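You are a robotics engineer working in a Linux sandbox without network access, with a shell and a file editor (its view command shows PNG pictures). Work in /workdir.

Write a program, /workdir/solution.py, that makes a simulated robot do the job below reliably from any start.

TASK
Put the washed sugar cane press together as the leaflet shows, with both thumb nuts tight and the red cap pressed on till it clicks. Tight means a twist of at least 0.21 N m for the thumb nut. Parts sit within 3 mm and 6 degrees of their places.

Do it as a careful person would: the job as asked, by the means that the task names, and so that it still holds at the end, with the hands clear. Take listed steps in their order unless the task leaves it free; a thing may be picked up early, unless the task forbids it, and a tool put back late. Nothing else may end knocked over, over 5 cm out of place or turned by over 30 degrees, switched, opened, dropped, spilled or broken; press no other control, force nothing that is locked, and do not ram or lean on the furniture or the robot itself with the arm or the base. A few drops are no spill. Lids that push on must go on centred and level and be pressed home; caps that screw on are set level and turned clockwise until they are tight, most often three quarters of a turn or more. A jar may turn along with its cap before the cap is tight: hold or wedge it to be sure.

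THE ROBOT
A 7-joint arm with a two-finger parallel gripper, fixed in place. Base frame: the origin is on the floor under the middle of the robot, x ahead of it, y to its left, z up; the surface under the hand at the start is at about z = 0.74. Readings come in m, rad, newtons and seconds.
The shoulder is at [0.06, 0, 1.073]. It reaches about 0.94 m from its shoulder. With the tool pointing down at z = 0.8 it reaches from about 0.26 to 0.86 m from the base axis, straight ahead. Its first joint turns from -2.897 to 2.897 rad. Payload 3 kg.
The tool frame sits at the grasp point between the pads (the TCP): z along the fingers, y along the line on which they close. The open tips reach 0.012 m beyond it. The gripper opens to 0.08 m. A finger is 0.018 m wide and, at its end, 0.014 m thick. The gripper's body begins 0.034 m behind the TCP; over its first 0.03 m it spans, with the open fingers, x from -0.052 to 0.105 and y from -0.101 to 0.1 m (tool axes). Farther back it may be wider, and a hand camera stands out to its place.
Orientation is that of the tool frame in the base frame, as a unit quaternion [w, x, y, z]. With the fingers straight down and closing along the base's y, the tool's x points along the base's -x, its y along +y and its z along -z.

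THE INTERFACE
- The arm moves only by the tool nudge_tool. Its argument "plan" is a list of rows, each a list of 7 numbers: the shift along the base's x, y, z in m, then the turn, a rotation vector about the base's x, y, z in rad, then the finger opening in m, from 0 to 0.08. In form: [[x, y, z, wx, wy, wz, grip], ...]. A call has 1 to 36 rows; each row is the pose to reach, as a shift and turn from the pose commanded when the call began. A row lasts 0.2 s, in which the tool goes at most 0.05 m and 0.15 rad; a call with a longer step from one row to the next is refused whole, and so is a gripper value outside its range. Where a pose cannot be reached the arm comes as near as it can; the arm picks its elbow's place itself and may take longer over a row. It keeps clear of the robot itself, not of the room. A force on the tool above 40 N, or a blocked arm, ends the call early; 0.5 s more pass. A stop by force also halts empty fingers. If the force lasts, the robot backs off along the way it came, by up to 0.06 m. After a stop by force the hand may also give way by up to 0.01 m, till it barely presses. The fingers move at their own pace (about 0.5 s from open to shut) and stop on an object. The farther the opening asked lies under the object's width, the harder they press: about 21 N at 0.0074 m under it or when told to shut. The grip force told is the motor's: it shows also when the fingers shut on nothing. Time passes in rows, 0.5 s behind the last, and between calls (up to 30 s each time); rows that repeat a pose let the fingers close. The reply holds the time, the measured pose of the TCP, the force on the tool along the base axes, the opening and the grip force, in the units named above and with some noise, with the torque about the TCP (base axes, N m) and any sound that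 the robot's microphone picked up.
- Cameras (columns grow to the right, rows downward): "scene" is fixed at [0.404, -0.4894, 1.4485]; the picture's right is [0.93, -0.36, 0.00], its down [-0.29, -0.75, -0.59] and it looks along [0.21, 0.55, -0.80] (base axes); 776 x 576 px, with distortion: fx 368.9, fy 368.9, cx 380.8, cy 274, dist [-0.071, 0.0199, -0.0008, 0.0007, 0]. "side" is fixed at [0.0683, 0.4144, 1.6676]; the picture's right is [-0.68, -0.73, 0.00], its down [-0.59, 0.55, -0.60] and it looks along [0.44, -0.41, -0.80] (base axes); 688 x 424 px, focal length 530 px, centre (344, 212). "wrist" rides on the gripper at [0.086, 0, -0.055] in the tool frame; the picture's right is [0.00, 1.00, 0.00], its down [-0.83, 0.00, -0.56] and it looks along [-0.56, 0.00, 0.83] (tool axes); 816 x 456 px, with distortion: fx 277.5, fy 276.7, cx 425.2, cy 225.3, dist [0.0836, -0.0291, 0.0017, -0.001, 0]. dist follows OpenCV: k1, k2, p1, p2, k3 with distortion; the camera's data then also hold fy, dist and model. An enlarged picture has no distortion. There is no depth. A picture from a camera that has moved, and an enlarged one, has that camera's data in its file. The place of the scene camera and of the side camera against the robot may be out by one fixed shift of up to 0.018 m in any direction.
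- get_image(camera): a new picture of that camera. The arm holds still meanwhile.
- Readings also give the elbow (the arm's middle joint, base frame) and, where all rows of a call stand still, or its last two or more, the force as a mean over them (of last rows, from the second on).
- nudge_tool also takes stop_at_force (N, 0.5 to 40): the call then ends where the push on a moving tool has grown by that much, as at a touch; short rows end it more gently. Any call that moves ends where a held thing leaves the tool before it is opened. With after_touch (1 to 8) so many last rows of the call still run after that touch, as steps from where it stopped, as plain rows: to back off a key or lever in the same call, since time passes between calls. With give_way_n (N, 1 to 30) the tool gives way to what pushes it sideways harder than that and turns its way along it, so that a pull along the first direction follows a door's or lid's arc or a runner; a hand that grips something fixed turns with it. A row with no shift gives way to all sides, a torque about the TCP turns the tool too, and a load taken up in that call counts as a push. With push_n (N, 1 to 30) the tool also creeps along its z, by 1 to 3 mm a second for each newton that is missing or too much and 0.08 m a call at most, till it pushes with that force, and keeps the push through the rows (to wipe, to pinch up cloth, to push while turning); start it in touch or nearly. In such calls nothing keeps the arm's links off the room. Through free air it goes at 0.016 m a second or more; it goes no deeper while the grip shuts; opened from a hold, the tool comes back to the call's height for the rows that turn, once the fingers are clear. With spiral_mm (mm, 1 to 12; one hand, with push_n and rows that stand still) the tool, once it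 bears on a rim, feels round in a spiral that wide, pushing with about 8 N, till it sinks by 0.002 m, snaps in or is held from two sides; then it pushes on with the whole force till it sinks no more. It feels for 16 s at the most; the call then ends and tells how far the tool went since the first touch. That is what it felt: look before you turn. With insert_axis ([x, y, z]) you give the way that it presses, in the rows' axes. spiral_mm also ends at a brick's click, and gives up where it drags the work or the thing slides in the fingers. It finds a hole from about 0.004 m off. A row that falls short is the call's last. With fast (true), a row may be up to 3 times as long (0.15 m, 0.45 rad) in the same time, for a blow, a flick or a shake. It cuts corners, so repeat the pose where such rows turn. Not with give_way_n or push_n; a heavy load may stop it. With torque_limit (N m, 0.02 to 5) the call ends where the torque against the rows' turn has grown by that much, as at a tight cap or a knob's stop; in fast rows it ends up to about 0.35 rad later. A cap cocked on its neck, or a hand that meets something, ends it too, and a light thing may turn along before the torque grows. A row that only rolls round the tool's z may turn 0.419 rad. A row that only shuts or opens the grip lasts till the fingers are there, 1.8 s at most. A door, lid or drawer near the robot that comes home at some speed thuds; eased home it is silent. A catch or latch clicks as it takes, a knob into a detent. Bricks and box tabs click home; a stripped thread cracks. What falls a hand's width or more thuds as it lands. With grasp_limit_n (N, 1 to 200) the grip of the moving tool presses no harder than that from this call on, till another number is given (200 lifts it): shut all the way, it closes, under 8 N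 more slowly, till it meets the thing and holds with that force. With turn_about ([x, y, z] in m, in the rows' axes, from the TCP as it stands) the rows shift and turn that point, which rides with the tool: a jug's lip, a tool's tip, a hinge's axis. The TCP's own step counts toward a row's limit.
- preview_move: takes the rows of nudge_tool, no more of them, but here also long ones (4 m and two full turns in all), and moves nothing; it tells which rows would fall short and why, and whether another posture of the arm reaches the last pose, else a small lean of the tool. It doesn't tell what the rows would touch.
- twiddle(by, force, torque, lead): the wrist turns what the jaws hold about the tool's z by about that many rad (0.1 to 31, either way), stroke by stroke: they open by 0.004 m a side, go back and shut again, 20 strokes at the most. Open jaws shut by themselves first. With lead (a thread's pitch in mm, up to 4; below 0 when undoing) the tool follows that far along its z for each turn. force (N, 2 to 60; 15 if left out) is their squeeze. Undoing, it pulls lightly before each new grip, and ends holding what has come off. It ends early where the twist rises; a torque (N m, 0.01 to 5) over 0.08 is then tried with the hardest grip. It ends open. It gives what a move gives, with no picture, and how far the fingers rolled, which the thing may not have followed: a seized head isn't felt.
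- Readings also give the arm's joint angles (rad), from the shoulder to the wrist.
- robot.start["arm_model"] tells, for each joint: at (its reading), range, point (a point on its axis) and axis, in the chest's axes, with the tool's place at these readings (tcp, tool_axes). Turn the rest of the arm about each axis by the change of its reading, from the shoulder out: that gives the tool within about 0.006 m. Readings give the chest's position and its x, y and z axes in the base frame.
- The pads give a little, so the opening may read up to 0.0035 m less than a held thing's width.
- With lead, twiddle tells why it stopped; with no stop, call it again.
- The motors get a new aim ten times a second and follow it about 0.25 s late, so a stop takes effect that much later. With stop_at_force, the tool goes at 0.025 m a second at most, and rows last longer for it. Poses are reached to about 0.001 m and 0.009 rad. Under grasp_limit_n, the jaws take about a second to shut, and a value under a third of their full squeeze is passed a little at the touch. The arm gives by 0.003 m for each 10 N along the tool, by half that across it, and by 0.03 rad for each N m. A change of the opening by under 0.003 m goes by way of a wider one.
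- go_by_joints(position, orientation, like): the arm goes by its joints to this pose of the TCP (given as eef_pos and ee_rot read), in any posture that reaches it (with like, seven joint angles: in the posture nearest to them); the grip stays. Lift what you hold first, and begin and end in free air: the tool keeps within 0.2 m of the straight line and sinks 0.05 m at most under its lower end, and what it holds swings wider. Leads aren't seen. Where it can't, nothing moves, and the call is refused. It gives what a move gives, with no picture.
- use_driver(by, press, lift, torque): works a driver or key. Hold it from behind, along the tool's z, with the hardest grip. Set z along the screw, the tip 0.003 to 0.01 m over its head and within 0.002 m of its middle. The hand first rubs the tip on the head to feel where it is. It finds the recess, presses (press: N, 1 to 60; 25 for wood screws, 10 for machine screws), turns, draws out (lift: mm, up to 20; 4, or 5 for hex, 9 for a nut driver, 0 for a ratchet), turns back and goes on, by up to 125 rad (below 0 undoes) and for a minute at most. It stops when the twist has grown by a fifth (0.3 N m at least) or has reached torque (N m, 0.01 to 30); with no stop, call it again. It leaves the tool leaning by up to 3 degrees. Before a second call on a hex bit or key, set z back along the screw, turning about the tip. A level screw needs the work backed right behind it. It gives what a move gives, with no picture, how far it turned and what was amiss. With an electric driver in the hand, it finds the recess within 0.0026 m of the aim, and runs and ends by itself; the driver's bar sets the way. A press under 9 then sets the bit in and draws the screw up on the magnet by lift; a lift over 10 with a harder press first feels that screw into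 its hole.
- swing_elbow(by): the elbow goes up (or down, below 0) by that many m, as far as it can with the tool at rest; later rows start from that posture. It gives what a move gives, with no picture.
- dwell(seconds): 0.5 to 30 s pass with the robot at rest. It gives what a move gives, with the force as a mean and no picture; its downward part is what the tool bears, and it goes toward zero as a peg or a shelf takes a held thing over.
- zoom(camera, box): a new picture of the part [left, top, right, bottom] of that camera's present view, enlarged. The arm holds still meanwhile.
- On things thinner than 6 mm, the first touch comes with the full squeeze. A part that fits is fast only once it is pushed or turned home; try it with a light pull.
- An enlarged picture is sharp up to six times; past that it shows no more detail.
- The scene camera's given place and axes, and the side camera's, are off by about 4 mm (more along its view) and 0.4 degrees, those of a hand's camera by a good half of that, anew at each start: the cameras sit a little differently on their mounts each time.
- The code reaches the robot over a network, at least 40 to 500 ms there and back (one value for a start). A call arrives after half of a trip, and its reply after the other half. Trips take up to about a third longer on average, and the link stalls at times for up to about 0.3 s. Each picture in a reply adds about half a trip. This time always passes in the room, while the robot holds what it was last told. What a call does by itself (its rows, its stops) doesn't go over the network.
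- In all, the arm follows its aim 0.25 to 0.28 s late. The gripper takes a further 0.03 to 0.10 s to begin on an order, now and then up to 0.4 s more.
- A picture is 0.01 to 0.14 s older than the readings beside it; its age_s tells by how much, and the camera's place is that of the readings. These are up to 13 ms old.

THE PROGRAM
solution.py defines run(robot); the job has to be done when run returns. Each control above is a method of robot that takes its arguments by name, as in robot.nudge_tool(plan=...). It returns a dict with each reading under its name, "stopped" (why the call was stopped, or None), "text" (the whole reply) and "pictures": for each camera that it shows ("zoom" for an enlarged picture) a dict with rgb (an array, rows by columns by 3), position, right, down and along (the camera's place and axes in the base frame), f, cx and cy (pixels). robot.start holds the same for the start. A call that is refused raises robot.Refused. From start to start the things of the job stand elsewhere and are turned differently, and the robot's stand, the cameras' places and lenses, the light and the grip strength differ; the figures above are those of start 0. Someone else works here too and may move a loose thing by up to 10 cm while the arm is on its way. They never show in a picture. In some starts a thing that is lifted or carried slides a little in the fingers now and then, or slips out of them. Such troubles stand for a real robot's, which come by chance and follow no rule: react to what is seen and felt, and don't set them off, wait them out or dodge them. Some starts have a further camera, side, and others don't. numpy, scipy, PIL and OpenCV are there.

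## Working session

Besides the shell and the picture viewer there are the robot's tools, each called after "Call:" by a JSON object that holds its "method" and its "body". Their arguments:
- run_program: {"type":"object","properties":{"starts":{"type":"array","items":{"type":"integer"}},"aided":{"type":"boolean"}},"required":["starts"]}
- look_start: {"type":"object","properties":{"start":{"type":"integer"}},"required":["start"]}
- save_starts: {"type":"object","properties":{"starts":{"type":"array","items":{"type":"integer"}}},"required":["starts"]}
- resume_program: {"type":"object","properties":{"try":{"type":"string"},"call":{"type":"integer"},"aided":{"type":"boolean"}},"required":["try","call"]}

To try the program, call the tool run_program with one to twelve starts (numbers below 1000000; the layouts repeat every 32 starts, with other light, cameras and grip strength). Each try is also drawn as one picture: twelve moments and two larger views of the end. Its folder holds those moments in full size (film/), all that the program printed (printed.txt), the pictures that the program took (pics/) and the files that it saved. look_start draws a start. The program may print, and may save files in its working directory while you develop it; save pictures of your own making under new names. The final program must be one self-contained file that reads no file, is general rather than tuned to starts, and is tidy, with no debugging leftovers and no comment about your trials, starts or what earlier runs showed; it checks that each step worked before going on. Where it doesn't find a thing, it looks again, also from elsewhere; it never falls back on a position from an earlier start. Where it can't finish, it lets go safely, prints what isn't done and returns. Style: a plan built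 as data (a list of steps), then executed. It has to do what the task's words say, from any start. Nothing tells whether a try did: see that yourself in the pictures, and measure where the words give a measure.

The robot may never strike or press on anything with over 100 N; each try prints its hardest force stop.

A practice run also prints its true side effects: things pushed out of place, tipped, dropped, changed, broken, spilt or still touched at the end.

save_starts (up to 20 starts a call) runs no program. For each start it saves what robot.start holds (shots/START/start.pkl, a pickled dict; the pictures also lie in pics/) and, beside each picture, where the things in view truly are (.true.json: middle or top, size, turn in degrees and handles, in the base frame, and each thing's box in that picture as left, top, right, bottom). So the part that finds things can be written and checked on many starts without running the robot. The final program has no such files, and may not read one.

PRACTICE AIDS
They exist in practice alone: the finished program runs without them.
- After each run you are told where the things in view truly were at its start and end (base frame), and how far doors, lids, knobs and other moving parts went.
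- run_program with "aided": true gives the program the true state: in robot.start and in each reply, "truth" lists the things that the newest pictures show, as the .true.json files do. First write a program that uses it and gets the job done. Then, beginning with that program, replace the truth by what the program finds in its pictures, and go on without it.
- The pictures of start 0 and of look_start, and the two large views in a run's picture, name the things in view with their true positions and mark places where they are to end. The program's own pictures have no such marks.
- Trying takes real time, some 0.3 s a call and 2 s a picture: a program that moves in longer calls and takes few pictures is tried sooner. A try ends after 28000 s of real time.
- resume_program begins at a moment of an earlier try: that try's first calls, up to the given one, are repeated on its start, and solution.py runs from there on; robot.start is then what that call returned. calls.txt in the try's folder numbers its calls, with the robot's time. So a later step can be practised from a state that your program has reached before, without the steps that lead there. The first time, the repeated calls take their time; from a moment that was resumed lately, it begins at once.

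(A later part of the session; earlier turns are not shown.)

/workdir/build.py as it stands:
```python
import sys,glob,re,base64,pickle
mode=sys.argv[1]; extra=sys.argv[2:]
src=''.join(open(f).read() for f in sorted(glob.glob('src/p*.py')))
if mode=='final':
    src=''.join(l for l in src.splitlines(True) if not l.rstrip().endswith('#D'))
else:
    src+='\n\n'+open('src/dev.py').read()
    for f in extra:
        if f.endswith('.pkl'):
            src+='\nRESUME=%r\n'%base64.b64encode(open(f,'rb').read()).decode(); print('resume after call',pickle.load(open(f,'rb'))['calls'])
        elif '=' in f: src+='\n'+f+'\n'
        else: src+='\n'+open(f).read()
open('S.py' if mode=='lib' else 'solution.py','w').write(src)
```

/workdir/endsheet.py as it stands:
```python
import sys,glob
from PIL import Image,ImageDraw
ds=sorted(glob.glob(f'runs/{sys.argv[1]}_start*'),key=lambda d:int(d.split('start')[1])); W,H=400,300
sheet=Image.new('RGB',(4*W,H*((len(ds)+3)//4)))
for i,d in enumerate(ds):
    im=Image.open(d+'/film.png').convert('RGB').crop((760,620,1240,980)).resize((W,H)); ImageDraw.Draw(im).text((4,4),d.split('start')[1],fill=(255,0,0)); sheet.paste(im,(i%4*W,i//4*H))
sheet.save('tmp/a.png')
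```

Call:
{"method": "run_program", "body": {"starts": [200,201,202,203,204,205,206,207,208,209,210,226], "aided": false}}

```text
start 200: the program ran to its end; ended at 1199 s after 406 calls; force stops 0; side effects: none; picture: runs/031_start200/film.png
truly, at the start (base frame, m): juice strainer middle [0.773, -0.465, 0.751], turned 169.0 degrees; bronze bushing middle [0.467, -0.158, 0.751], turned 103.0 degrees; bronze bushing middle [0.579, -0.346, 0.751], turned -162.0 degrees; bronze bushing middle [0.484, -0.329, 0.751], turned 143.0 degrees; short roller middle [0.772, 0.01, 0.793], turned 52.0 degrees; short roller middle [0.82, 0.149, 0.793], turned -122.0 degrees; long roller middle [0.427, 0.178, 0.802], turned -53.0 degrees; top plate middle [0.556, 0.244, 0.746], turned -78.0 degrees; gear middle [0.682, -0.311, 0.747], turned 15.0 degrees; gear middle [0.498, -0.444, 0.747], turned -99.0 degrees; gear middle [0.756, -0.115, 0.747], turned -7.0 degrees; crank middle [0.489, -0.073, 0.771], turned -174.0 degrees; thumb nut middle [0.607, -0.271, 0.746], turned 144.0 degrees; thumb nut middle [0.628, -0.625, 0.746], turned -4.0 degrees; crank cap middle [0.516, -0.136, 0.748], turned -124.0 degrees
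truly, at the end (base frame, m): juice strainer middle [0.591, -0.12, 0.792], turned 168.0 degrees; bronze bushing middle [0.644, -0.12, 0.793], turned 164.0 degrees; bronze bushing middle [0.676, -0.085, 0.793], turned -90.0 degrees; bronze bushing middle [0.676, -0.156, 0.793], turned -119.0 degrees; short roller middle [0.676, -0.084, 0.839], turned 79.0 degrees; short roller middle [0.676, -0.156, 0.839], turned -133.0 degrees; long roller middle [0.643, -0.12, 0.849], turned -30.0 degrees; top plate middle [0.659, -0.121, 0.867], turned -90.0 degrees; gear middle [0.644, -0.12, 0.88], turned 29.0 degrees; gear middle [0.676, -0.156, 0.88], turned -19.0 degrees; gear middle [0.676, -0.084, 0.88], turned -159.0 degrees; crank middle [0.602, -0.145, 0.916], turned -149.0 degrees; thumb nut middle [0.66, -0.032, 0.879], turned -160.0 degrees; thumb nut middle [0.66, -0.208, 0.879], turned -30.0 degrees; crank cap middle [0.644, -0.12, 0.91], turned -154.0 degrees; leaflet middle [0.933, -0.132, 0.873], turned -94.0 degrees
The press is put together.

start 201: the program ran to its end; ended at 1275 s after 382 calls; force stops 0; side effects: none; picture: runs/031_start201/film.png
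truly, at the start (base frame, m): juice strainer middle [0.538, -0.172, 0.751], turned -68.0 degrees; bronze bushing middle [0.853, -0.113, 0.751], turned 116.0 degrees; bronze bushing middle [0.523, -0.005, 0.751], turned 56.0 degrees; bronze bushing middle [0.766, -0.18, 0.751], turned -2.0 degrees; short roller middle [0.495, 0.09, 0.793], turned -170.0 degrees; short roller middle [0.822, 0.45, 0.793], turned 3.0 degrees; long roller middle [0.84, 0.236, 0.802], turned 33.0 degrees; top plate middle [0.612, 0.328, 0.746], turned -92.0 degrees; gear middle [0.481, -0.292, 0.747], turned -129.0 degrees; gear middle [0.676, -0.19, 0.747], turned -111.0 degrees; gear middle [0.799, 0.071, 0.747], turned -172.0 degrees; crank middle [0.503, 0.28, 0.771], turned 128.0 degrees; thumb nut middle [0.746, -0.239, 0.746], turned -7.0 degrees; thumb nut middle [0.877, -0.296, 0.746], turned -1.0 degrees; crank cap middle [0.659, -0.379, 0.748], turned -48.0 degrees
truly, at the end (base frame, m): juice strainer middle [0.64, -0.02, 0.792], turned -88.0 degrees; bronze bushing middle [0.727, -0.056, 0.793], turned 147.0 degrees; bronze bushing middle [0.727, 0.016, 0.793], turned 158.0 degrees; bronze bushing middle [0.694, -0.02, 0.793], turned -137.0 degrees; short roller middle [0.727, 0.016, 0.839], turned -132.0 degrees; short roller middle [0.726, -0.056, 0.839], turned -23.0 degrees; long roller middle [0.695, -0.02, 0.849], turned 30.0 degrees; top plate middle [0.71, -0.02, 0.867], turned -90.0 degrees; gear middle [0.727, -0.056, 0.88], turned -21.0 degrees; gear middle [0.727, 0.016, 0.88], turned -128.0 degrees; gear middle [0.695, -0.02, 0.88], turned 28.0 degrees; crank middle [0.653, -0.044, 0.916], turned -150.0 degrees; thumb nut middle [0.71, 0.068, 0.879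], turned -21.0 degrees; thumb nut middle [0.71, -0.108, 0.879], turned -40.0 degrees; crank cap middle [0.695, -0.02, 0.91], turned -108.0 degrees; leaflet middle [1.002, -0.012, 0.873], turned -91.0 degrees
The press is put together.

start 202: the program ran to its end; ended at 1084 s after 362 calls; force stops 0; side effects: none; picture: runs/031_start202/film.png
truly, at the start (base frame, m): juice strainer middle [0.452, 0.132, 0.751], turned 38.0 degrees; bronze bushing middle [0.723, 0.23, 0.751], turned 27.0 degrees; bronze bushing middle [0.631, -0.115, 0.751], turned -22.0 degrees; bronze bushing middle [0.541, -0.015, 0.751], turned 128.0 degrees; short roller middle [0.287, 0.308, 0.793], turned 3.0 degrees; short roller middle [0.424, 0.452, 0.762], turned 53.0 degrees; long roller middle [0.369, 0.249, 0.802], turned 2.0 degrees; top plate middle [0.188, 0.48, 0.746], turned -60.0 degrees; gear middle [0.662, 0.179, 0.747], turned 161.0 degrees; gear middle [0.808, -0.058, 0.747], turned 123.0 degrees; gear middle [0.708, 0.024, 0.747], turned -25.0 degrees; crank middle [0.159, 0.337, 0.771], turned -22.0 degrees; thumb nut middle [0.624, -0.028, 0.746], turned -144.0 degrees; thumb nut middle [0.608, 0.135, 0.746], turned 146.0 degrees; crank cap middle [0.643, 0.059, 0.748], turned -106.0 degrees
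truly, at the end (base frame, m): juice strainer middle [0.431, 0.262, 0.792], turned 18.0 degrees; bronze bushing middle [0.469, 0.3, 0.793], turned 47.0 degrees; bronze bushing middle [0.518, 0.297, 0.793], turned 97.0 degrees; bronze bushing middle [0.466, 0.348, 0.793], turned -158.0 degrees; short roller middle [0.466, 0.349, 0.839], turned 34.0 degrees; short roller middle [0.518, 0.297, 0.839], turned 117.0 degrees; long roller middle [0.469, 0.3, 0.849], turned 16.0 degrees; top plate middle [0.48, 0.311, 0.867], turned -45.0 degrees; gear middle [0.47, 0.299, 0.88], turned -165.0 degrees; gear middle [0.518, 0.297, 0.88], turned 54.0 degrees; gear middle [0.466, 0.349, 0.88], turned 96.0 degrees; crank middle [0.458, 0.252, 0.916], turned -103.0 degrees; thumb nut middle [0.543, 0.249, 0.879], turned -174.0 degrees; thumb nut middle [0.418, 0.374, 0.879], turned 80.0 degrees; crank cap middle [0.47, 0.299, 0.91], turned -86.0 degrees; leaflet middle [0.636, 0.548, 0.873], turned -52.0 degrees
The press is put together.

start 203: the program ran to its end; ended at 2738 s after 725 calls; force stops 1, the hardest at 40 N; side effects: none; picture: runs/031_start203/film.png
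truly, at the start (base frame, m): juice strainer middle [0.714, 0.233, 0.751], turned -39.0 degrees; bronze bushing middle [0.327, 0.158, 0.751], turned -72.0 degrees; bronze bushing middle [0.624, 0.269, 0.751], turned 164.0 degrees; bronze bushing middle [0.558, 0.26, 0.751], turned -44.0 degrees; short roller middle [0.213, 0.362, 0.793], turned 55.0 degrees; short roller middle [0.316, 0.522, 0.764], turned -166.0 degrees; long roller middle [0.225, 0.732, 0.802], turned -138.0 degrees; top plate middle [0.494, 0.464, 0.746], turned 145.0 degrees; gear middle [0.554, 0.175, 0.747], turned 41.0 degrees; gear middle [0.734, 0.061, 0.747], turned -36.0 degrees; gear middle [0.507, 0.032, 0.747], turned 157.0 degrees; crank middle [0.113, 0.521, 0.771], turned 106.0 degrees; thumb nut middle [0.244, 0.233, 0.746], turned -109.0 degrees; thumb nut middle [0.451, 0.125, 0.746], turned 107.0 degrees; crank cap middle [0.636, 0.102, 0.748], turned -88.0 degrees
truly, at the end (base frame, m): juice strainer middle [0.361, 0.332, 0.792], turned -61.0 degrees; bronze bushing middle [0.448, 0.368, 0.793], turned 58.0 degrees; bronze bushing middle [0.396, 0.419, 0.793], turned -168.0 degrees; bronze bushing middle [0.399, 0.37, 0.793], turned -165.0 degrees; short roller middle [0.396, 0.419, 0.839], turned -95.0 degrees; short roller middle [0.093, 0.401, 0.793], turned 50.0 degrees; long roller middle [0.225, 0.732, 0.802], turned -138.0 degrees; top plate middle [0.567, 0.399, 0.746], turned 141.0 degrees; gear middle [0.554, 0.175, 0.747], turned 41.0 degrees; gear middle [0.734, 0.061, 0.747], turned -36.0 degrees; gear middle [0.507, 0.032, 0.747], turned 157.0 degrees; crank middle [0.102, 0.534, 0.771], turned 100.0 degrees; thumb nut middle [0.244, 0.233, 0.746],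 turned -109.0 degrees; thumb nut middle [0.451, 0.125, 0.746], turned 107.0 degrees; crank cap middle [0.636, 0.102, 0.748], turned -88.0 degrees; roller holder middle [0.21, 0.63, 0.75], turned -47.0 degrees
short roller: the short roller is not where it was seen
short roller: the short roller slipped out of the fingers
short roller: the short roller is not where it was seen
short roller: what looked like a short roller is a long roller
short roller: no short roller was found
short roller: no short roller was found
short roller: no short roller was found
short roller: no short roller was found
short roller: no short roller was found
short roller: no short roller was found
short roller: no short roller was found
short roller: no short roller was found
short roller: no short roller was found
short roller: no short roller was found
Giving up: the short roller could not be fitted. Not done: short roller, long roller, plate, nut, nut, gear, gear, gear, crank, cap.

start 204: the program ran to its end; ended at 1455 s after 458 calls; force stops 0; side effects: none; picture: runs/031_start204/film.png
truly, at the start (base frame, m): juice strainer middle [0.578, 0.166, 0.751], turned -122.0 degrees; bronze bushing middle [0.651, 0.302, 0.751], turned 172.0 degrees; bronze bushing middle [0.479, 0.209, 0.751], turned -111.0 degrees; bronze bushing middle [0.347, 0.199, 0.751], turned 168.0 degrees; short roller middle [0.402, 0.719, 0.793], turned -126.0 degrees; short roller middle [0.256, 0.444, 0.793], turned -158.0 degrees; long roller middle [0.26, 0.793, 0.762], turned 147.0 degrees; top plate middle [0.133, 0.571, 0.746], turned -23.0 degrees; gear middle [0.734, 0.213, 0.747], turned 27.0 degrees; gear middle [0.42, 0.149, 0.747], turned -8.0 degrees; gear middle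 [0.873, 0.111, 0.747], turned 82.0 degrees; crank middle [0.314, 0.32, 0.771], turned -103.0 degrees; thumb nut middle [0.607, 0.344, 0.746], turned 31.0 degrees; thumb nut middle [0.716, 0.085, 0.746], turned -42.0 degrees; crank cap middle [0.65, 0.193, 0.748], turned -58.0 degrees
truly, at the end (base frame, m): juice strainer middle [0.431, 0.332, 0.792], turned -142.0 degrees; bronze bushing middle [0.467, 0.419, 0.793], turned 167.0 degrees; bronze bushing middle [0.469, 0.371, 0.793], turned -97.0 degrees; bronze bushing middle [0.518, 0.368, 0.793], turned -120.0 degrees; short roller middle [0.518, 0.368, 0.839], turned -125.0 degrees; short roller middle [0.467, 0.418, 0.839], turned -147.0 degrees; long roller middle [0.469, 0.371, 0.848], turned -104.0 degrees; top plate middle [0.481, 0.382, 0.867], turned -45.0 degrees; gear middle [0.467, 0.418, 0.88], turned 96.0 degrees; gear middle [0.469, 0.371, 0.88], turned -45.0 degrees; gear middle [0.518, 0.369, 0.88], turned 113.0 degrees; crank middle [0.458, 0.324, 0.916], turned -104.0 degrees; thumb nut middle [0.419, 0.444, 0.879], turned -172.0 degrees; thumb nut middle [0.543, 0.32, 0.879], turned 56.0 degrees; crank cap middle [0.469, 0.371, 0.91], turned -18.0 degrees; leaflet middle [0.729, 0.513, 0.873], turned -34.0 degrees
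gear: the gear slipped out of the fingers
The press is put together.

start 205: the program ran to its end; ended at 1510 s after 445 calls; force stops 1, the hardest at 40 N; side effects: none; picture: runs/031_start205/film.png
truly, at the start (base frame, m): juice strainer middle [0.356, -0.382, 0.751], turned 43.0 degrees; bronze bushing middle [0.413, -0.129, 0.751], turned 156.0 degrees; bronze bushing middle [0.422, -0.348, 0.751], turned -20.0 degrees; bronze bushing middle [0.369, -0.04, 0.751], turned 153.0 degrees; short roller middle [0.656, 0.073, 0.793], turned -118.0 degrees; short roller middle [0.428, 0.17, 0.793], turned 101.0 degrees; long roller middle [0.638, -0.002, 0.802], turned -30.0 degrees; top plate middle [0.335, 0.122, 0.746], turned -82.0 degrees; gear middle [0.801, -0.291, 0.747], turned -28.0 degrees; gear middle [0.492, -0.231, 0.747], turned 161.0 degrees; gear middle [0.706, -0.236, 0.747], turned -46.0 degrees; crank middle [0.43, 0.377, 0.771], turned -24.0 degrees; thumb nut middle [0.583, -0.204, 0.746], turned -23.0 degrees; thumb nut middle [0.682, -0.124, 0.746], turned 22.0 degrees; crank cap middle [0.443, -0.072, 0.748], turned 159.0 degrees; leaflet middle [0.834, 0.062, 0.873], turned -91.0 degrees
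truly, at the end (base frame, m): juice strainer middle [0.49, -0.021, 0.792], turned 63.0 degrees; bronze bushing middle [0.544, -0.02, 0.793], turned 175.0 degrees; bronze bushing middle [0.577, 0.016, 0.793], turned -50.0 degrees; bronze bushing middle [0.577, -0.056, 0.793], turned -124.0 degrees; short roller middle [0.577, 0.016, 0.839], turned -78.0 degrees; short roller middle [0.577, -0.056, 0.839], turned 97.0 degrees; long roller middle [0.544, -0.02, 0.848], turned 31.0 degrees; top plate middle [0.561, -0.02, 0.867], turned -90.0 degrees; gear middle [0.577, -0.056, 0.88], turned 98.0 degrees; gear middle [0.544, -0.02, 0.88], turned 30.0 degrees; gear middle [0.577, 0.016, 0.88], turned -13.0 degrees; crank middle [0.503, -0.046, 0.916], turned -148.0 degrees; thumb nut middle [0.56, -0.108, 0.879], turned -119.0 degrees; thumb nut middle [0.56, 0.068, 0.879], turned -3.0 degrees; crank cap middle [0.544, -0.02, 0.91], turned 148.0 degrees; leaflet middle [0.834, 0.062, 0.873], turned -91.0 degrees
plate: the fingers did not close on the plate
The press is put together.

start 206: the program ran to its end; ended at 1326 s after 384 calls; force stops 0; side effects: none; picture: runs/031_start206/film.png
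truly, at the start (base frame, m): juice strainer middle [0.647, 0.493, 0.751], turned -4.0 degrees; bronze bushing middle [0.482, 0.217, 0.751], turned -32.0 degrees; bronze bushing middle [0.501, 0.312, 0.751], turned 48.0 degrees; bronze bushing middle [0.824, 0.182, 0.751], turned -126.0 degrees; short roller middle [0.57, 0.628, 0.793], turned -96.0 degrees; short roller middle [0.244, 0.454, 0.793], turned 103.0 degrees; long roller middle [0.345, 0.362, 0.802], turned -33.0 degrees; top plate middle [0.24, 0.666, 0.746], turned -45.0 degrees; gear middle [0.662, 0.209, 0.747], turned 98.0 degrees; gear middle [0.571, 0.278, 0.747], turned -16.0 degrees; gear middle [0.852, 0.32, 0.747], turned -73.0 degrees; crank middle [0.19, 0.562, 0.771], turned -63.0 degrees; thumb nut middle [0.631, 0.117, 0.746], turned 114.0 degrees; thumb nut middle [0.699, 0.435, 0.746], turned 109.0 degrees; crank cap middle [0.664, 0.346, 0.748], turned -133.0 degrees
truly, at the end (base frame, m): juice strainer middle [0.467, 0.438, 0.792], turned 36.0 degrees; bronze bushing middle [0.502, 0.525, 0.793], turned -107.0 degrees; bronze bushing middle [0.505, 0.476, 0.793], turned 72.0 degrees; bronze bushing middle [0.553, 0.473, 0.793], turned -45.0 degrees; short roller middle [0.553, 0.473, 0.839], turned -98.0 degrees; short roller middle [0.502, 0.525, 0.839], turned 98.0 degrees; long roller middle [0.505, 0.477, 0.849], turned 14.0 degrees; top plate middle [0.516, 0.488, 0.867], turned -45.0 degrees; gear middle [0.502, 0.525, 0.88], turned 157.0 degrees; gear middle [0.505, 0.477, 0.88], turned 14.0 degrees; gear middle [0.553, 0.473, 0.88], turned 25.0 degrees; crank middle [0.492, 0.431, 0.916], turned -105.0 degrees; thumb nut middle [0.578, 0.426, 0.879], turned 177.0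 degrees; thumb nut middle [0.454, 0.55, 0.879], turned 5.0 degrees; crank cap middle [0.505, 0.477, 0.91], turned -152.0 degrees; leaflet middle [0.677, 0.744, 0.873], turned -45.0 degrees
bushing: the fingers did not close on the bushing
The press is put together.

start 207: the program ran to its end; ended at 1804 s after 559 calls; force stops 1, the hardest at 40 N; side effects: none; picture: runs/031_start207/film.png
truly, at the start (base frame, m): juice strainer middle [0.556, -0.231, 0.751], turned 3.0 degrees; bronze bushing middle [0.728, -0.166, 0.751], turned 100.0 degrees; bronze bushing middle [0.571, -0.33, 0.751], turned -84.0 degrees; bronze bushing middle [0.62, -0.37, 0.751], turned 128.0 degrees; short roller middle [0.442, -0.014, 0.793], turned 24.0 degrees; short roller middle [0.824, 0.213, 0.762], turned 95.0 degrees; long roller middle [0.725, 0.036, 0.802], turned -2.0 degrees; top plate middle [0.566, 0.238, 0.746], turned -81.0 degrees; gear middle [0.51, -0.445, 0.747], turned 80.0 degrees; gear middle [0.742, -0.352, 0.747], turned 49.0 degrees; gear middle [0.43, -0.123, 0.747], turned -157.0 degrees; crank middle [0.451, 0.202, 0.771], turned 132.0 degrees; thumb nut middle [0.367, -0.21, 0.746], turned -179.0 degrees; thumb nut middle [0.558, -0.554, 0.746], turned -121.0 degrees; crank cap middle [0.369, -0.287, 0.748], turned 121.0 degrees
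truly, at the end (base frame, m): juice strainer middle [0.541, -0.07, 0.792], turned -73.0 degrees; bronze bushing middle [0.594, -0.07, 0.793], turned 126.0 degrees; bronze bushing middle [0.626, -0.033, 0.793], turned -16.0 degrees; bronze bushing middle [0.626, -0.106, 0.793], turned -145.0 degrees; short roller middle [0.626, -0.033, 0.839], turned 51.0 degrees; short roller middle [0.626, -0.107, 0.839], turned 131.0 degrees; long roller middle [0.594, -0.07, 0.849], turned 31.0 degrees; top plate middle [0.61, -0.07, 0.867], turned -90.0 degrees; gear middle [0.626, -0.106, 0.88], turned -171.0 degrees; gear middle [0.626, -0.034, 0.88], turned 111.0 degrees; gear middle [0.594, -0.07, 0.88], turned 90.0 degrees; crank middle [0.553, -0.095, 0.916], turned -149.0 degrees; thumb nut middle [0.61, 0.018, 0.879], turned 157.0 degrees; thumb nut middle [0.61, -0.158, 0.879], turned 48.0 degrees; crank cap middle [0.594, -0.071, 0.91], turned 91.0 degrees; leaflet middle [0.908, -0.148, 0.873], turned -93.0 degrees
short roller: the short roller slipped out of the fingers
short roller: the fingers did not close on the short roller
nut: the fingers did not close on the nut
nut: the nut slipped out of the fingers
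The press is put together.

start 208: the program ran to its end; ended at 1117 s after 391 calls; force stops 0; side effects: none; picture: runs/031_start208/film.png
truly, at the start (base frame, m): juice strainer middle [0.494, 0.472, 0.751], turned -163.0 degrees; bronze bushing middle [0.468, 0.379, 0.751], turned -1.0 degrees; bronze bushing middle [0.351, 0.406, 0.751], turned 115.0 degrees; bronze bushing middle [0.503, 0.278, 0.751], turned -73.0 degrees; short roller middle [-0.029, 0.661, 0.793], turned -2.0 degrees; short roller middle [0.202, 0.694, 0.793], turned 162.0 degrees; long roller middle [0.42, 0.666, 0.802], turned -82.0 degrees; top plate middle [0.016, 0.739, 0.746], turned 134.0 degrees; gear middle [0.282, 0.356, 0.747], turned -128.0 degrees; gear middle [0.628, 0.399, 0.747], turned 37.0 degrees; gear middle [0.476, 0.172, 0.747], turned 63.0 degrees; crank middle [0.171, 0.545, 0.771], turned -89.0 degrees; thumb nut middle [0.114, 0.47, 0.746], turned -57.0 degrees; thumb nut middle [0.54, 0.518, 0.746], turned -162.0 degrees; crank cap middle [0.52, 0.404, 0.748], turned -90.0 degrees
truly, at the end (base frame, m): juice strainer middle [0.289, 0.545, 0.792], turned 78.0 degrees; bronze bushing middle [0.326, 0.631, 0.793], turned 132.0 degrees; bronze bushing middle [0.328, 0.583, 0.793], turned 177.0 degrees; bronze bushing middle [0.377, 0.58, 0.793], turned -65.0 degrees; short roller middle [0.377, 0.581, 0.839], turned -63.0 degrees; short roller middle [0.326, 0.631, 0.839], turned -176.0 degrees; long roller middle [0.328, 0.583, 0.849], turned -164.0 degrees; top plate middle [0.34, 0.594, 0.867], turned -45.0 degrees; gear middle [0.329, 0.583, 0.88], turned -106.0 degrees; gear middle [0.326, 0.631, 0.88], turned 66.0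 degrees; gear middle [0.377, 0.581, 0.88], turned -126.0 degrees; crank middle [0.317, 0.536, 0.916], turned -104.0 degrees; thumb nut middle [0.402, 0.532, 0.879], turned -58.0 degrees; thumb nut middle [0.277, 0.656, 0.879], turned 174.0 degrees; crank cap middle [0.328, 0.583, 0.91], turned -119.0 degrees; leaflet middle [0.503, 0.832, 0.873], turned -46.0 degrees
bushing: the fingers did not close on the bushing
The press is put together.

start 209: the program ran to its end; ended at 2066 s after 627 calls; force stops 0; side effects: none; picture: runs/031_start209/film.png
truly, at the start (base frame, m): juice strainer middle [0.548, -0.316, 0.751], turned 6.0 degrees; bronze bushing middle [0.759, -0.494, 0.751], turned 70.0 degrees; bronze bushing middle [0.744, -0.201, 0.751], turned 164.0 degrees; bronze bushing middle [0.459, -0.09, 0.751], turned 12.0 degrees; short roller middle [0.478, -0.021, 0.793], turned 108.0 degrees; short roller middle [0.457, 0.17, 0.793], turned -63.0 degrees; long roller middle [0.844, 0.207, 0.802], turned 118.0 degrees; top plate middle [0.586, 0.226, 0.746], turned -103.0 degrees; gear middle [0.532, -0.14, 0.747], turned 9.0 degrees; gear middle [0.74, -0.417, 0.747], turned -110.0 degrees; gear middle [0.627, -0.395, 0.747], turned -38.0 degrees; crank middle [0.45, 0.307, 0.771], turned -3.0 degrees; thumb nut middle [0.537, -0.466, 0.746], turned 97.0 degrees; thumb nut middle [0.45, -0.166, 0.746], turned -32.0 degrees; crank cap middle [0.475, -0.258, 0.748], turned -68.0 degrees
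truly, at the end (base frame, m): juice strainer middle [0.59, -0.069, 0.792], turned 1.0 degrees; bronze bushing middle [0.677, -0.106, 0.793], turned 170.0 degrees; bronze bushing middle [0.676, -0.034, 0.793], turned -150.0 degrees; bronze bushing middle [0.644, -0.07, 0.793], turned 43.0 degrees; short roller middle [0.676, -0.034, 0.839], turned 144.0 degrees; short roller middle [0.677, -0.106, 0.839], turned -83.0 degrees; long roller middle [0.644, -0.07, 0.848], turned 91.0 degrees; top plate middle [0.66, -0.07, 0.867], turned -91.0 degrees; gear middle [0.644, -0.07, 0.88], turned 89.0 degrees; gear middle [0.676, -0.106, 0.88], turned -20.0 degrees; gear middle [0.676, -0.034, 0.88], turned 21.0 degrees; crank middle [0.603, -0.094, 0.916], turned -150.0 degrees; thumb nut middle [0.66, -0.158, 0.879], turned 179.0 degrees; thumb nut middle [0.66, 0.018, 0.879], turned -67.0 degrees; crank cap middle [0.644, -0.07, 0.91], turned 12.0 degrees; leaflet middle [0.928, -0.133, 0.873], turned -86.0 degrees
bushing: the bushing slipped out of the fingers
gear: the gear slipped out of the fingers
gear: the gear slipped out of the fingers
gear: the gear slipped out of the fingers
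gear: the gear slipped out of the fingers
The press is put together.

start 210: the program ran to its end; ended at 1295 s after 384 calls; force stops 0; side effects: none; picture: runs/031_start210/film.png
truly, at the start (base frame, m): juice strainer middle [0.846, 0.222, 0.751], turned 54.0 degrees; bronze bushing middle [0.475, 0.337, 0.751], turned 131.0 degrees; bronze bushing middle [0.608, 0.017, 0.751], turned 148.0 degrees; bronze bushing middle [0.248, 0.257, 0.751], turned 29.0 degrees; short roller middle [0.093, 0.539, 0.793], turned 0.0 degrees; short roller middle [0.137, 0.475, 0.793], turned 43.0 degrees; long roller middle [0.295, 0.85, 0.802], turned 102.0 degrees; top plate middle [0.122, 0.637, 0.746], turned -39.0 degrees; gear middle [0.674, 0.058, 0.747], turned -78.0 degrees; gear middle [0.52, 0.127, 0.747], turned 21.0 degrees; gear middle [0.498, 0.486, 0.747], turned 64.0 degrees; crank middle [0.274, 0.366, 0.771], turned -96.0 degrees; thumb nut middle [0.708, 0.239, 0.746], turned -88.0 degrees; thumb nut middle [0.607, 0.111, 0.746], turned -63.0 degrees; crank cap middle [0.365, 0.152, 0.748], turned -130.0 degrees
truly, at the end (base frame, m): juice strainer middle [0.361, 0.403, 0.792], turned 56.0 degrees; bronze bushing middle [0.397, 0.49, 0.793], turned -141.0 degrees; bronze bushing middle [0.399, 0.442, 0.793], turned -92.0 degrees; short roller middle [0.448, 0.439, 0.839], turned -39.0 degrees; short roller middle [0.397, 0.489, 0.839], turned 8.0 degrees; long roller middle [0.399, 0.442, 0.848], turned -105.0 degrees; top plate middle [0.41, 0.453, 0.867], turned -45.0 degrees; gear middle [0.448, 0.439, 0.88], turned 23.0 degrees; gear middle [0.397, 0.489, 0.88], turned 66.0 degrees; gear middle [0.399, 0.442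, 0.88], turned 133.0 degrees; crank middle [0.387, 0.395, 0.916], turned -104.0 degrees; thumb nut middle [0.348, 0.515, 0.879], turned -34.0 degrees; thumb nut middle [0.472, 0.39, 0.879], turned -13.0 degrees; crank cap middle [0.399, 0.442, 0.91], turned -90.0 degrees; leaflet middle [0.607, 0.66, 0.873], turned -40.0 degrees; roller holder middle [0.219, 0.686, 0.75], turned -45.0 degrees
The press is put together.

start 226: the program ran to its end; ended at 1203 s after 426 calls; force stops 0; side effects: none; picture: runs/031_start226/film.png
truly, at the start (base frame, m): juice strainer middle [0.596, 0.09, 0.751], turned -123.0 degrees; bronze bushing middle [0.304, -0.045, 0.751], turned 116.0 degrees; bronze bushing middle [0.638, -0.012, 0.751], turned 152.0 degrees; bronze bushing middle [0.59, 0.157, 0.751], turned 83.0 degrees; short roller middle [0.661, 0.501, 0.793], turned -50.0 degrees; short roller middle [0.638, 0.375, 0.793], turned -103.0 degrees; long roller middle [0.371, 0.499, 0.802], turned -84.0 degrees; top plate middle [0.443, 0.469, 0.746], turned -90.0 degrees; gear middle [0.58, -0.116, 0.747], turned 143.0 degrees; gear middle [0.454, -0.17, 0.747], turned -30.0 degrees; gear middle [0.355, 0.121, 0.747], turned 40.0 degrees; crank middle [0.336, 0.33, 0.771], turned 170.0 degrees; thumb nut middle [0.524, 0.083, 0.746], turned -36.0 degrees; thumb nut middle [0.429, 0.03, 0.746], turned -122.0 degrees; crank cap middle [0.73, -0.116, 0.748], turned 53.0 degrees
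truly, at the end (base frame, m): juice strainer middle [0.44, 0.229, 0.792], turned 141.0 degrees; bronze bushing middle [0.527, 0.193, 0.793], turned -162.0 degrees; bronze bushing middle [0.527, 0.266, 0.793], turned -168.0 degrees; bronze bushing middle [0.495, 0.23, 0.793], turned -53.0 degrees; short roller middle [0.527, 0.193, 0.839], turned -54.0 degrees; short roller middle [0.527, 0.266, 0.839], turned -127.0 degrees; long roller middle [0.495, 0.229, 0.849], turned -90.0 degrees; top plate middle [0.511, 0.229, 0.867], turned -90.0 degrees; gear middle [0.527, 0.266, 0.88], turned 172.0 degrees; gear middle [0.527, 0.193, 0.88], turned 72.0 degrees; gear middle [0.495, 0.229, 0.88], turned -31.0 degrees; crank middle [0.453, 0.206, 0.916], turned -151.0 degrees; thumb nut middle [0.51, 0.142, 0.879], turned 178.0 degrees; thumb nut middle [0.51, 0.318, 0.879], turned 177.0 degrees; crank cap middle [0.495, 0.229, 0.91], turned 73.0 degrees; leaflet middle [0.793, 0.141, 0.873], turned -86.0 degrees
strainer: the fingers did not close on the strainer
The press is put together.
```

```bash
cd /workdir; export OMP_NUM_THREADS=1 OPENBLAS_NUM_THREADS=1; python3 endsheet.py 031; ls runs/031_start203 runs/031_start203/pics | head -40; ls runs/031_start203/pics | wc -l; cat rp.py
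```

```text
runs/031_start203:
calls.txt
film
film.png
pics
printed.txt
solution.py

runs/031_start203/pics:
000_scene.json
000_scene.png
000_side.json
000_side.png
000_wrist.json
000_wrist.png
003_zoom.json
003_zoom.png
006_zoom.json
006_zoom.png
010_zoom.json
010_zoom.png
013_zoom.json
013_zoom.png
017_zoom.json
017_zoom.png
021_zoom.json
021_zoom.png
026_wrist.json
026_wrist.png
030_wrist.json
030_wrist.png
033_wrist.json
033_wrist.png
038_wrist.json
038_wrist.png
041_wrist.json
041_wrist.png
044_wrist.json
044_wrist.png
046_wrist.json
524
# pictures of a final-build run, as Views
import sys,glob,json,time,pickle
import S
from S import *
from PIL import Image
def pics(run):
    out={}
    for f in sorted(glob.glob(f'runs/{run}/pics/*.json')):
        n,cam=f.split('/')[-1][:-5].split('_')
        if int(n): out[int(n)]=(cam,f)
    return out
def pic(f):
    d=json.load(open(f)); d['rgb']=np.array(Image.open(f[:-4]+'png').convert('RGB')); return d
def target(f,z=12):
    d=json.load(open(f)); w,h=Image.open(f[:-4]+'png').size
    e=1000*np.array(d['position'])-TABLE; r=np.array(d['along'])+np.array(d['right'])*(w/2-d['cx'])/d['f']+np.array(d['down'])*(h/2-d['cy'])/d['f']
    p=e+r*(z-e[2])/r[2]; return p,w/d['f']*norm(p-e)
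if __name__=='__main__':
    o=[]
    for n,(cam,f) in pics(sys.argv[1]).items():
        if n>int(sys.argv[2]): break
        if cam=='zoom': p,w=target(f); o.append('%d(%d,%d w%d)'%(n,p[0],p[1],w))
        else: o.append('W%d'%n)
    print(' '.join(o))
```

View /workdir/runs/031_start203/film.png

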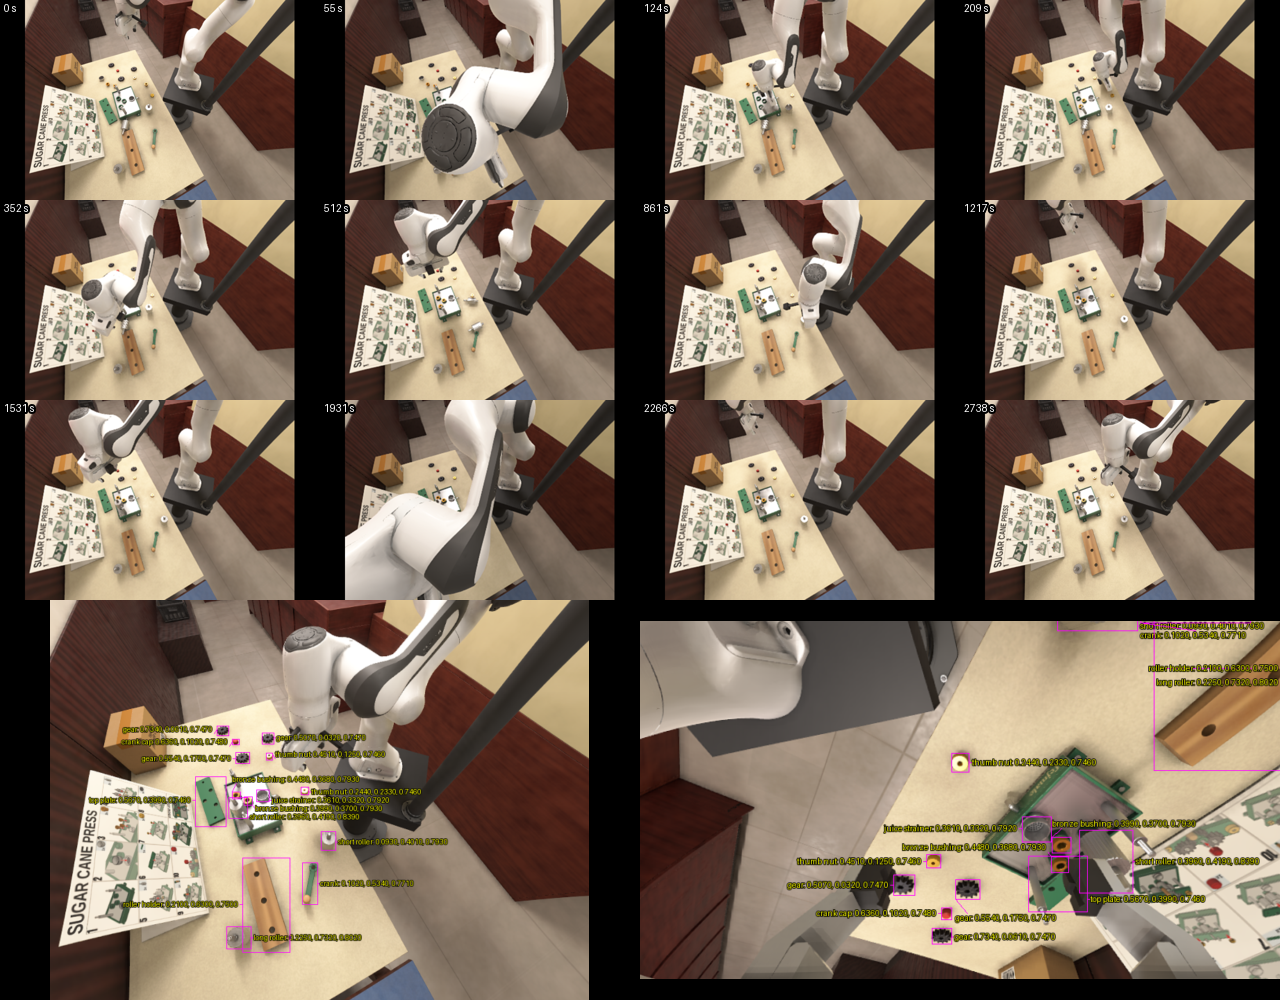

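```bash
cd /workdir && export OMP_NUM_THREADS=1 OPENBLAS_NUM_THREADS=1; python3 build.py lib; python3 rp.py 031_start203 480; grep -n -i -E "left the tool|thud|stopped" runs/031_start203/calls.txt | head -20; head -3 runs/031_start203/calls.txt; cat src/p3_detect.py
```

```text
3(393,377 w335) 6(387,381 w358) 10(386,384 w358) 13(385,386 w347) 17(384,382 w361) 21(384,380 w358) W26 W30 W33 W38 W41 W44 W46 W49 52(713,238 w131) 60(420,401 w237) 71(382,360 w158) 74(556,260 w106) 83(507,388 w224) 93(433,379 w131) 95(622,273 w107) 104(339,520 w229) 112(378,449 w132) 115(326,161 w105) 124(462,243 w170) 132(474,194 w107) 139(343,405 w226) 147(415,380 w130) 151(492,466 w279) 163(315,524 w279) 166(323,527 w239) 168(319,520 w328) 170(317,518 w237) 182(-77,1188 w1306) 192(201,384 w228) 194(235,369 w298) 197(210,382 w299) 199(197,358 w298) W203 W205 W207 W210 W213 W215 W218 W220 223(546,422 w373) 225(254,279 w260) 236(386,360 w706) 238(388,364 w515) 240(400,382 w726) W243 W245 W247 W249 W252 W254 W256 W258 261(127,452 w315) 264(124,452 w257) 267(131,453 w314) 272(231,288 w324) 275(229,290 w246) 277(236,285 w322) 285(170,-285 w1217) 293(34,485 w299) 295(7,485 w297) 298(8,458 w297) 305(328,541 w484) 315(362,477 w302) 317(127,452 w316) 319(124,452 w258) 321(132,453 w314) 331(15,-179 w1697) 339(108,412 w295) 341(81,416 w296) 344(77,390 w296) 348(393,379 w723) 350(391,364 w652) 352(406,347 w670) W355 W358 W360 W362 W364 W366 W368 W370 373(204,734 w297) 375(224,752 w296) 377(241,739 w296) 380(385,358 w704) 382(395,374 w569) 384(399,381 w728) W387 W389 W391 W393 W395 W397 W399 W401 404(224,265 w506) 407(226,263 w511) 410(222,264 w502) 414(393,380 w721) 416(391,363 w654) 418(406,346 w670) W421 W423 W425 W427 W430 W432 W434 W436 438(76,399 w298) 442(93,420 w298) 445(112,409 w296) 447(217,268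 w454) 449(224,264 w512) 453(225,266 w492) 456(386,358 w703) 458(396,373 w568) 461(398,382 w727) W463 W465 W467 W469 W472 W475 W477 W479
1 5.2 s nudge_tool
2 5.3 s zoom
3 6.3 s swing_elbow


# ---------------------------------------------------------------- finding things

CELL = 3.0
BENCH = (-276, 400, -585, 585)    # the part of the table that is searched, in the press's frame
FAMILIES = (("carton",), ("leaflet",), ("holder",), ("plate",), ("crank",), ("gear",), ("cap",),
            ("bushing", "nut"), ("strainer",), ("short roller", "long roller"))
SEARCHES = [*((family, SHAPES[family[0]].tint, 0.33) for family in FAMILIES),
            (("bushing", "nut"), "any", 0.42)]    # kinds, colour and least mark; glare may bleach brass


def attitudes(shape):
    """The ways in which a thing may be turned after a fall."""
    notch = np.clip(5.5 / shape.size, 5 * DEG, 18 * DEG)
    tip = max(notch, 9 * DEG)
    for lean in np.linspace(0, shape.topple * DEG, round(shape.topple * DEG / tip) + 1):
        bearings = np.linspace(0, 2 * np.pi, int(2 * np.pi * np.sin(lean) / tip) + 1, endpoint=False)
        for bearing, yaw in product(bearings, np.arange(0, shape.period or notch, notch)):
            for rest in shape.rests if shape.topple < 90 else shape.rests[:1]:
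                yield turn(*lean * turn(z=bearing)[:2, 0]) @ turn(z=yaw) @ pose(axes=rest[:3, :3])


def jolts(shape):
    """Small changes of pose that shake a fit out of a false rest."""
    steps = np.diag([6, 4, 4, 10 * DEG, 4 * DEG, 4 * DEG])
    return [shift(*shape.middle) @ twist(step) @ shift(*-shape.middle) for step in (*steps, *-steps)]


class Chart:
    """A piece of the table seen from above, put together from views."""

    def __init__(self, frame, bounds, views):
        self.frame, self.views = frame, views
        x, y = np.meshgrid(np.arange(*bounds[:2], CELL), np.arange(*bounds[2:], CELL))
        self.cells = np.dstack([x, y, 0 * x])
        self.tints = [self.classify(view) for view in views]

    def points(self, z):
        return carry(self.frame, self.cells + (0, 0, z))

    def classify(self, view):
        """Masks of a view's colours, judged against the table's colour."""
        image = np.log(cv2.GaussianBlur(view.rgb.astype(np.float32), (0, 0), 0.7) + 8)
        green = (image[..., 1] - image[..., 0] > 0.11) & (image[..., 1] - image[..., 2] > 0.03)
        ground = carry(self.frame, np.dstack(np.meshgrid(span(220, 10) - 50, span(580, 10), [0])))
        seen = look_up(image, view.project(ground))[view.shows(ground)]
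        r, g, b = cv2.split(image - np.median(seen, axis=0).astype(np.float32) if len(seen) else image)
        red = r - g > 0.6
        gold = (g - b > 0.2) & ~green
        plain = ~(red | gold | green)
        busy = norm(np.concatenate(view.slopes(1.0), axis=2), axis=2) > 7
        steel = plain & ((2 * g - b - r < -0.065) | busy)
        return {"green": green, "red": red, "gold": gold, "dark": plain & (g < -0.6), "steel": steel,
                "any": ~plain | busy}

    def tint(self, name, z):
        """How much of a colour each cell shows at a height, over all views that see it."""
        total, weight, points = 0.0, 1e-3, self.points(z)
        for view, masks in zip(self.views, self.tints):
            pixels = view.project(points)
            sharpness = (400 / norm(points - view.eye, axis=2)) ** 2
            total = total + sharpness * look_up(masks[name] * view.clear, pixels)
            weight = weight + sharpness * look_up(view.clear, pixels)
        return (total / weight).astype(np.float32)

    def matches(self, evidence, marks, yaws, taken, count):
        """The poses at which the marks, turned by one of yaws, cover most and their surroundings least."""
        half = int(norm(marks[:, :2], axis=1).max() / CELL) + 5
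        fits = []
        for yaw in yaws:
            inner = np.zeros((2 * half + 1,) * 2, np.float32)
            inner[tuple(np.round(carry(turn(z=yaw), marks)[:, 1::-1] / CELL + half).astype(int).T)] = 1
            inner = cv2.morphologyEx(inner, cv2.MORPH_CLOSE, np.ones((3, 3) if half < 40 else (7, 7)))
            outer = cv2.dilate(inner, np.ones((3, 3)), iterations=3) - inner
            fits.append(cv2.filter2D(evidence, -1, inner / inner.sum() - 0.8 * outer / outer.sum(),
                                     borderType=cv2.BORDER_REPLICATE))
        best, which = np.max(fits, axis=0) * ~taken, np.argmax(fits, axis=0)
        found = []
        while len(found) < count and best.max() > 0.15:
            cell = np.unravel_index(best.argmax(), best.shape)
            found.append((best[cell], self.frame @ upright(*self.cells[cell][:2], yaws[which[cell]])))
            best[norm(self.cells - self.cells[cell], axis=2) < max(22, half)] = 0
        return found

    def offers(self, kinds, known, count, tint):
        """For each likely spot, a (mark, thing) of each of these kinds that look alike."""
        shape, offers = SHAPES[kinds[0]], []
        for rest in shape.rests:
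            cloud, level = carry(rest, shape.cloud), carry(rest, np.array([[0, 0, shape.level]]))[0, 2]
            cloud = cloud[abs(cloud[:, 2] - level) < 45]
            size = norm(cloud[:, :2], axis=1).max()
            step, notch = max(2.0, size / 40), max(5 / size, 3 * DEG)
            period = shape.period if abs(rest[2, 2]) > 0.99 else 2 * np.pi
            yaws = span(min(period / 2, shape.swing), notch) if period > 1 else [0.0]
            doubt = np.pi / 2 if shape.round else 4 * notch
            turns = [turn(z=yaw + flip) for yaw in span(min(period / 2, doubt), notch)
                     for flip in ((0, np.pi) if np.ptp(yaws) > 4 else (0,))]
            taken = np.any([(thing.distance(self.points(level)) < 8) | (thing.distance(self.points(3)) < 6)
                            for thing in known], axis=0)
            evidence = self.tint(tint, level)
            for colour, start in self.matches(evidence, cloud, yaws, taken, count + (2 if size > 90 else 14)):
                places = grid_of(start @ rest, start, span(5 * step, step), span(size / 6 + 3 * step, step),
                                 turns=turns)
                offers.append([])
                for kind in kinds:
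                    place = places[rank(SHAPES[kind], places, self.views, step).argmax()]
                    place = refine(SHAPES[kind], place, self.views, (3, 3, 0, 0, 0, 0.05 * (period > 0)),
                                   (3, 2.5, 2, 2), place @ inv(rest))[0]
                    mark = rank(SHAPES[kind], place[None], self.views, 1.0)[0] + 0.3 * colour
                    offers[-1].append((mark, Thing(kind, place)))
        return offers

    def search(self, wanted, known):
        """Finds up to so many things of each kind, clear of those that are known."""
        found = []
        for family, tint, least in SEARCHES:
            lacking = wanted - Counter(thing.kind for thing in found)
            kinds = [kind for kind in family if lacking[kind]]
            count, chosen = sum(lacking[kind] for kind in kinds), []
            offers = self.offers(kinds, known + found, count, tint) if kinds else []
            for offer in sorted(offers, key=lambda offer: -max(mark for mark, _ in offer)):
                mark, thing = max(offer, key=lambda each: each[0])
                others = known + found + [each[0][1] for each in chosen]
                free = all((other.distance(thing.cloud) < 1).mean() < 0.12 for other in others)
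                trace_offer(offer, free)  #D
                if free and mark > least and len(chosen) < count:
                    chosen.append(offer)
            chosen.sort(key=lambda offer: offer[-1][0] - offer[0][0])
            found += [offer[0 if index < lacking[kinds[0]] else -1][1] for index, offer in enumerate(chosen)]
        return found

    def relief(self, known, border):
        """The height of the upright things among the known, on these cells and a border of more cells."""
        rows, columns = (np.arange(-border, count + border) * CELL for count in self.cells.shape[:2])
        points = carry(self.frame, np.dstack(np.meshgrid(columns, rows, [0])) + self.cells[0, 0])
        heights = np.zeros(points.shape[:2], np.float32)
        for thing in (thing for thing in known if tilt(thing.place) < 10 * DEG):
            x, y, _ = np.moveaxis(carry(inv(thing.place), points), -1, 0)
            for solid in thing.shape.solids:
                heights = np.maximum(heights, (beside(solid, x, y) < -1) * (thing.place[2, 3] + solid[6]))
        return heights

    def landings(self, shape, known):
        """Stacks of the poses in which a fallen thing may rest on the table, on the press or sunk in a hole."""
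        border = int(shape.size / CELL) + 1
        ground, (rows, columns) = self.relief(known, border), self.cells.shape[:2]
        skip = 1 + (shape.size > 65)
        for attitude in attitudes(shape):
            cloud = carry(attitude, shape.cloud - shape.middle)
            below = np.full((2 * border + 1,) * 2, np.inf)
            np.minimum.at(below, tuple(np.round(cloud[:, 1::-1] / CELL + border).astype(int).T), cloud[:, 2])
            z = reduce(np.maximum, (ground[i:i + rows:skip, j:j + columns:skip] - below[i, j]
                                    for i, j in np.argwhere(below < np.inf)))
            middles = np.dstack([self.cells[::skip, ::skip, :2], z]).reshape(-1, 3)
            if tilt(attitude) < 40 * DEG:
                perched = middles[middles[:, 2] + below.min() > 48]
                middles = np.vstack([middles, *(perched - (0, 0, down) for down in (5, 10, 15))])
            places = np.repeat([attitude @ shift(*-shape.middle)], len(middles), axis=0)
            places[:, :3, 3] += middles
            yield self.frame @ places

    def coloured(self, shape, places):
        """The share of a thing's surface that shows its colour, at each of the places."""
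        shares = [[look_up(masks[tint] * view.clear, view.project(carry(places, probes))).mean(axis=1)
                   for view, masks in zip(self.views, self.tints)] for tint, probes in shape.probes]
        return np.mean(shares, axis=1).min(axis=0)

    def hunt(self, kind, known):
        """The likeliest pose of a thing that may lie any way up, as (mark, thing)."""
        shape, likely = SHAPES[kind], []
        for places in self.landings(shape, known):
            colours = self.coloured(shape, places)
            likeliest = (colours > max(0.4, colours.max() - 0.35)).nonzero()
            places, colours = places[likeliest], colours[likeliest]
            tiles = (places[:, :2, 3] - places[:, :2, 3].min(axis=0, initial=9999)) // 90 @ (1, 100)
            for tile in np.unique(tiles):
                members = np.flatnonzero(tiles == tile)
                marks = rank(shape, places[members], self.views, CELL + shape.size / 50, most=70)
                marks += 0.3 * colours[members]
                likely += [(marks[i], places[members[i]].copy()) for i in np.argsort(-marks)[:3]]
        starts = []
        for _, place in sorted(likely, key=lambda each: -each[0]):
            near = [other for other in starts if norm(carry(place - other, shape.middle[None])) < 8]
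            if len(starts) < 48 and len(near) < 24 and sum(place[:3, 2] @ other[:3, 2] > 0.9 for other in near) < 2:
                starts.append(place)
        if not starts:
            return 0.0, None
        fits = [self.fitted(kind, start, known) for start in starts]
        for changes in (shape.twins, *[jolts(shape)] * 3 * (not shape.round)):
            best = max(fits, key=lambda fit: fit[0])[1].place
            fits += [self.fitted(kind, best @ change, known) for change in changes]
        trace_hunt(self, [None] + fits, known)  #D
        mark, thing = max(fits, key=lambda fit: fit[0])
        for floor in (0, FLOOR):
            rest = come_to_rest(shape, thing.place, floor)
            if norm(carry(rest - thing.place, shape.cloud), axis=1).max() < 3:
                thing.place = rest
        return mark, thing

    def fitted(self, kind, start, known):
        """A thing fitted freely to the views, as (mark, thing). The mark is 0 where a known thing is."""
        shape = SHAPES[kind]
        thing = Thing(kind, refine(shape, start, self.views, (3, 3, 3, 0.2, 0.2, 0.1 * bool(shape.period)),
                                   (4, 3, 2, 1.5, 1, 0.7, 0.5), start @ shift(*shape.middle), screens_of(known))[0])
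        free = all(norm(other.middle - thing.middle) > 9 for other in known)
        return credit(thing, known, self.views) if free else 0.0, thing


def spot_press(view):
    """The likeliest pose of the press in a view, by its green rim and sockets, with a mark up to 1."""
    chart = Chart(np.eye(4), (-100, 1000, -750, 950), [view])
    green, best = chart.tint("green", 50), (0.0, None)
    cells = np.dstack(np.meshgrid(span(135, CELL), span(135, CELL), [0]))
    for yaw in np.arange(0, 360, 6) * DEG:
        x, y, _ = np.moveaxis(carry(turn(z=-yaw), cells), -1, 0)
        edge = beside(slab(*TRAY, 0, 0), x, y)
        socket = np.min([np.hypot(x - at[0], y - at[1]) for at in SOCKETS], axis=0)
        zones = (0.6, (edge < 1) & (edge > -6)), (0.4, socket < 17), (-1.0, (edge < -12) & (socket > 25))
        fit = cv2.filter2D(green, -1, sum(weight * zone / zone.sum() for weight, zone in zones))
        if fit.max() > best[0]:
            best = fit.max(), upright(*chart.cells[np.unravel_index(fit.argmax(), fit.shape)][:2], yaw)
    return best


def calibrate(press, views):
    """From views all round the press: its pose, the camera's true place on its mount, and the support."""
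    shape = SHAPES["press"]
    places = grid_of(press, press, span(34, 2), span(34, 2), turns=[turn(z=yaw) for yaw in span(6 * DEG, 3 * DEG)])
    fits = [best_fit(shape, places, [view], 2, (8, 8, 8, 0.01, 0.01, 0.05)) for view in views]
    rows = np.vstack([support ** 2 * np.hstack([np.eye(3, 2), -view.pose[:3, :3], fit[:3, 3:]])
                      for view, (fit, support) in zip(views, fits)])
    x, y, *offset = np.linalg.lstsq(rows[:, :5], rows[:, 5], rcond=None)[0]
    press = upright(x, y, heading(sum(support ** 2 * fit[:3, 0] for fit, support in fits)))
    for view in views:
        view.pose = view.pose @ shift(*offset)
    press, support, change = refine(shape, press, views, (5, 5, 0, 0, 0, 0.05),
                                    (2, 1.5, 1, 0.7, 0.5, 0.5, 0.4, 0.35), mount_slack=(4, 4, 4, 0.006, 0.006, 0.006))
    log('calib', np.array([s for _, s in fits]), ps(press), support, (shift(*offset) @ change)[:3, 3], 1000 * turn_between(np.eye(4), change))  #D
    return press, inv(views[0].reported) @ views[0].pose @ change, support
```

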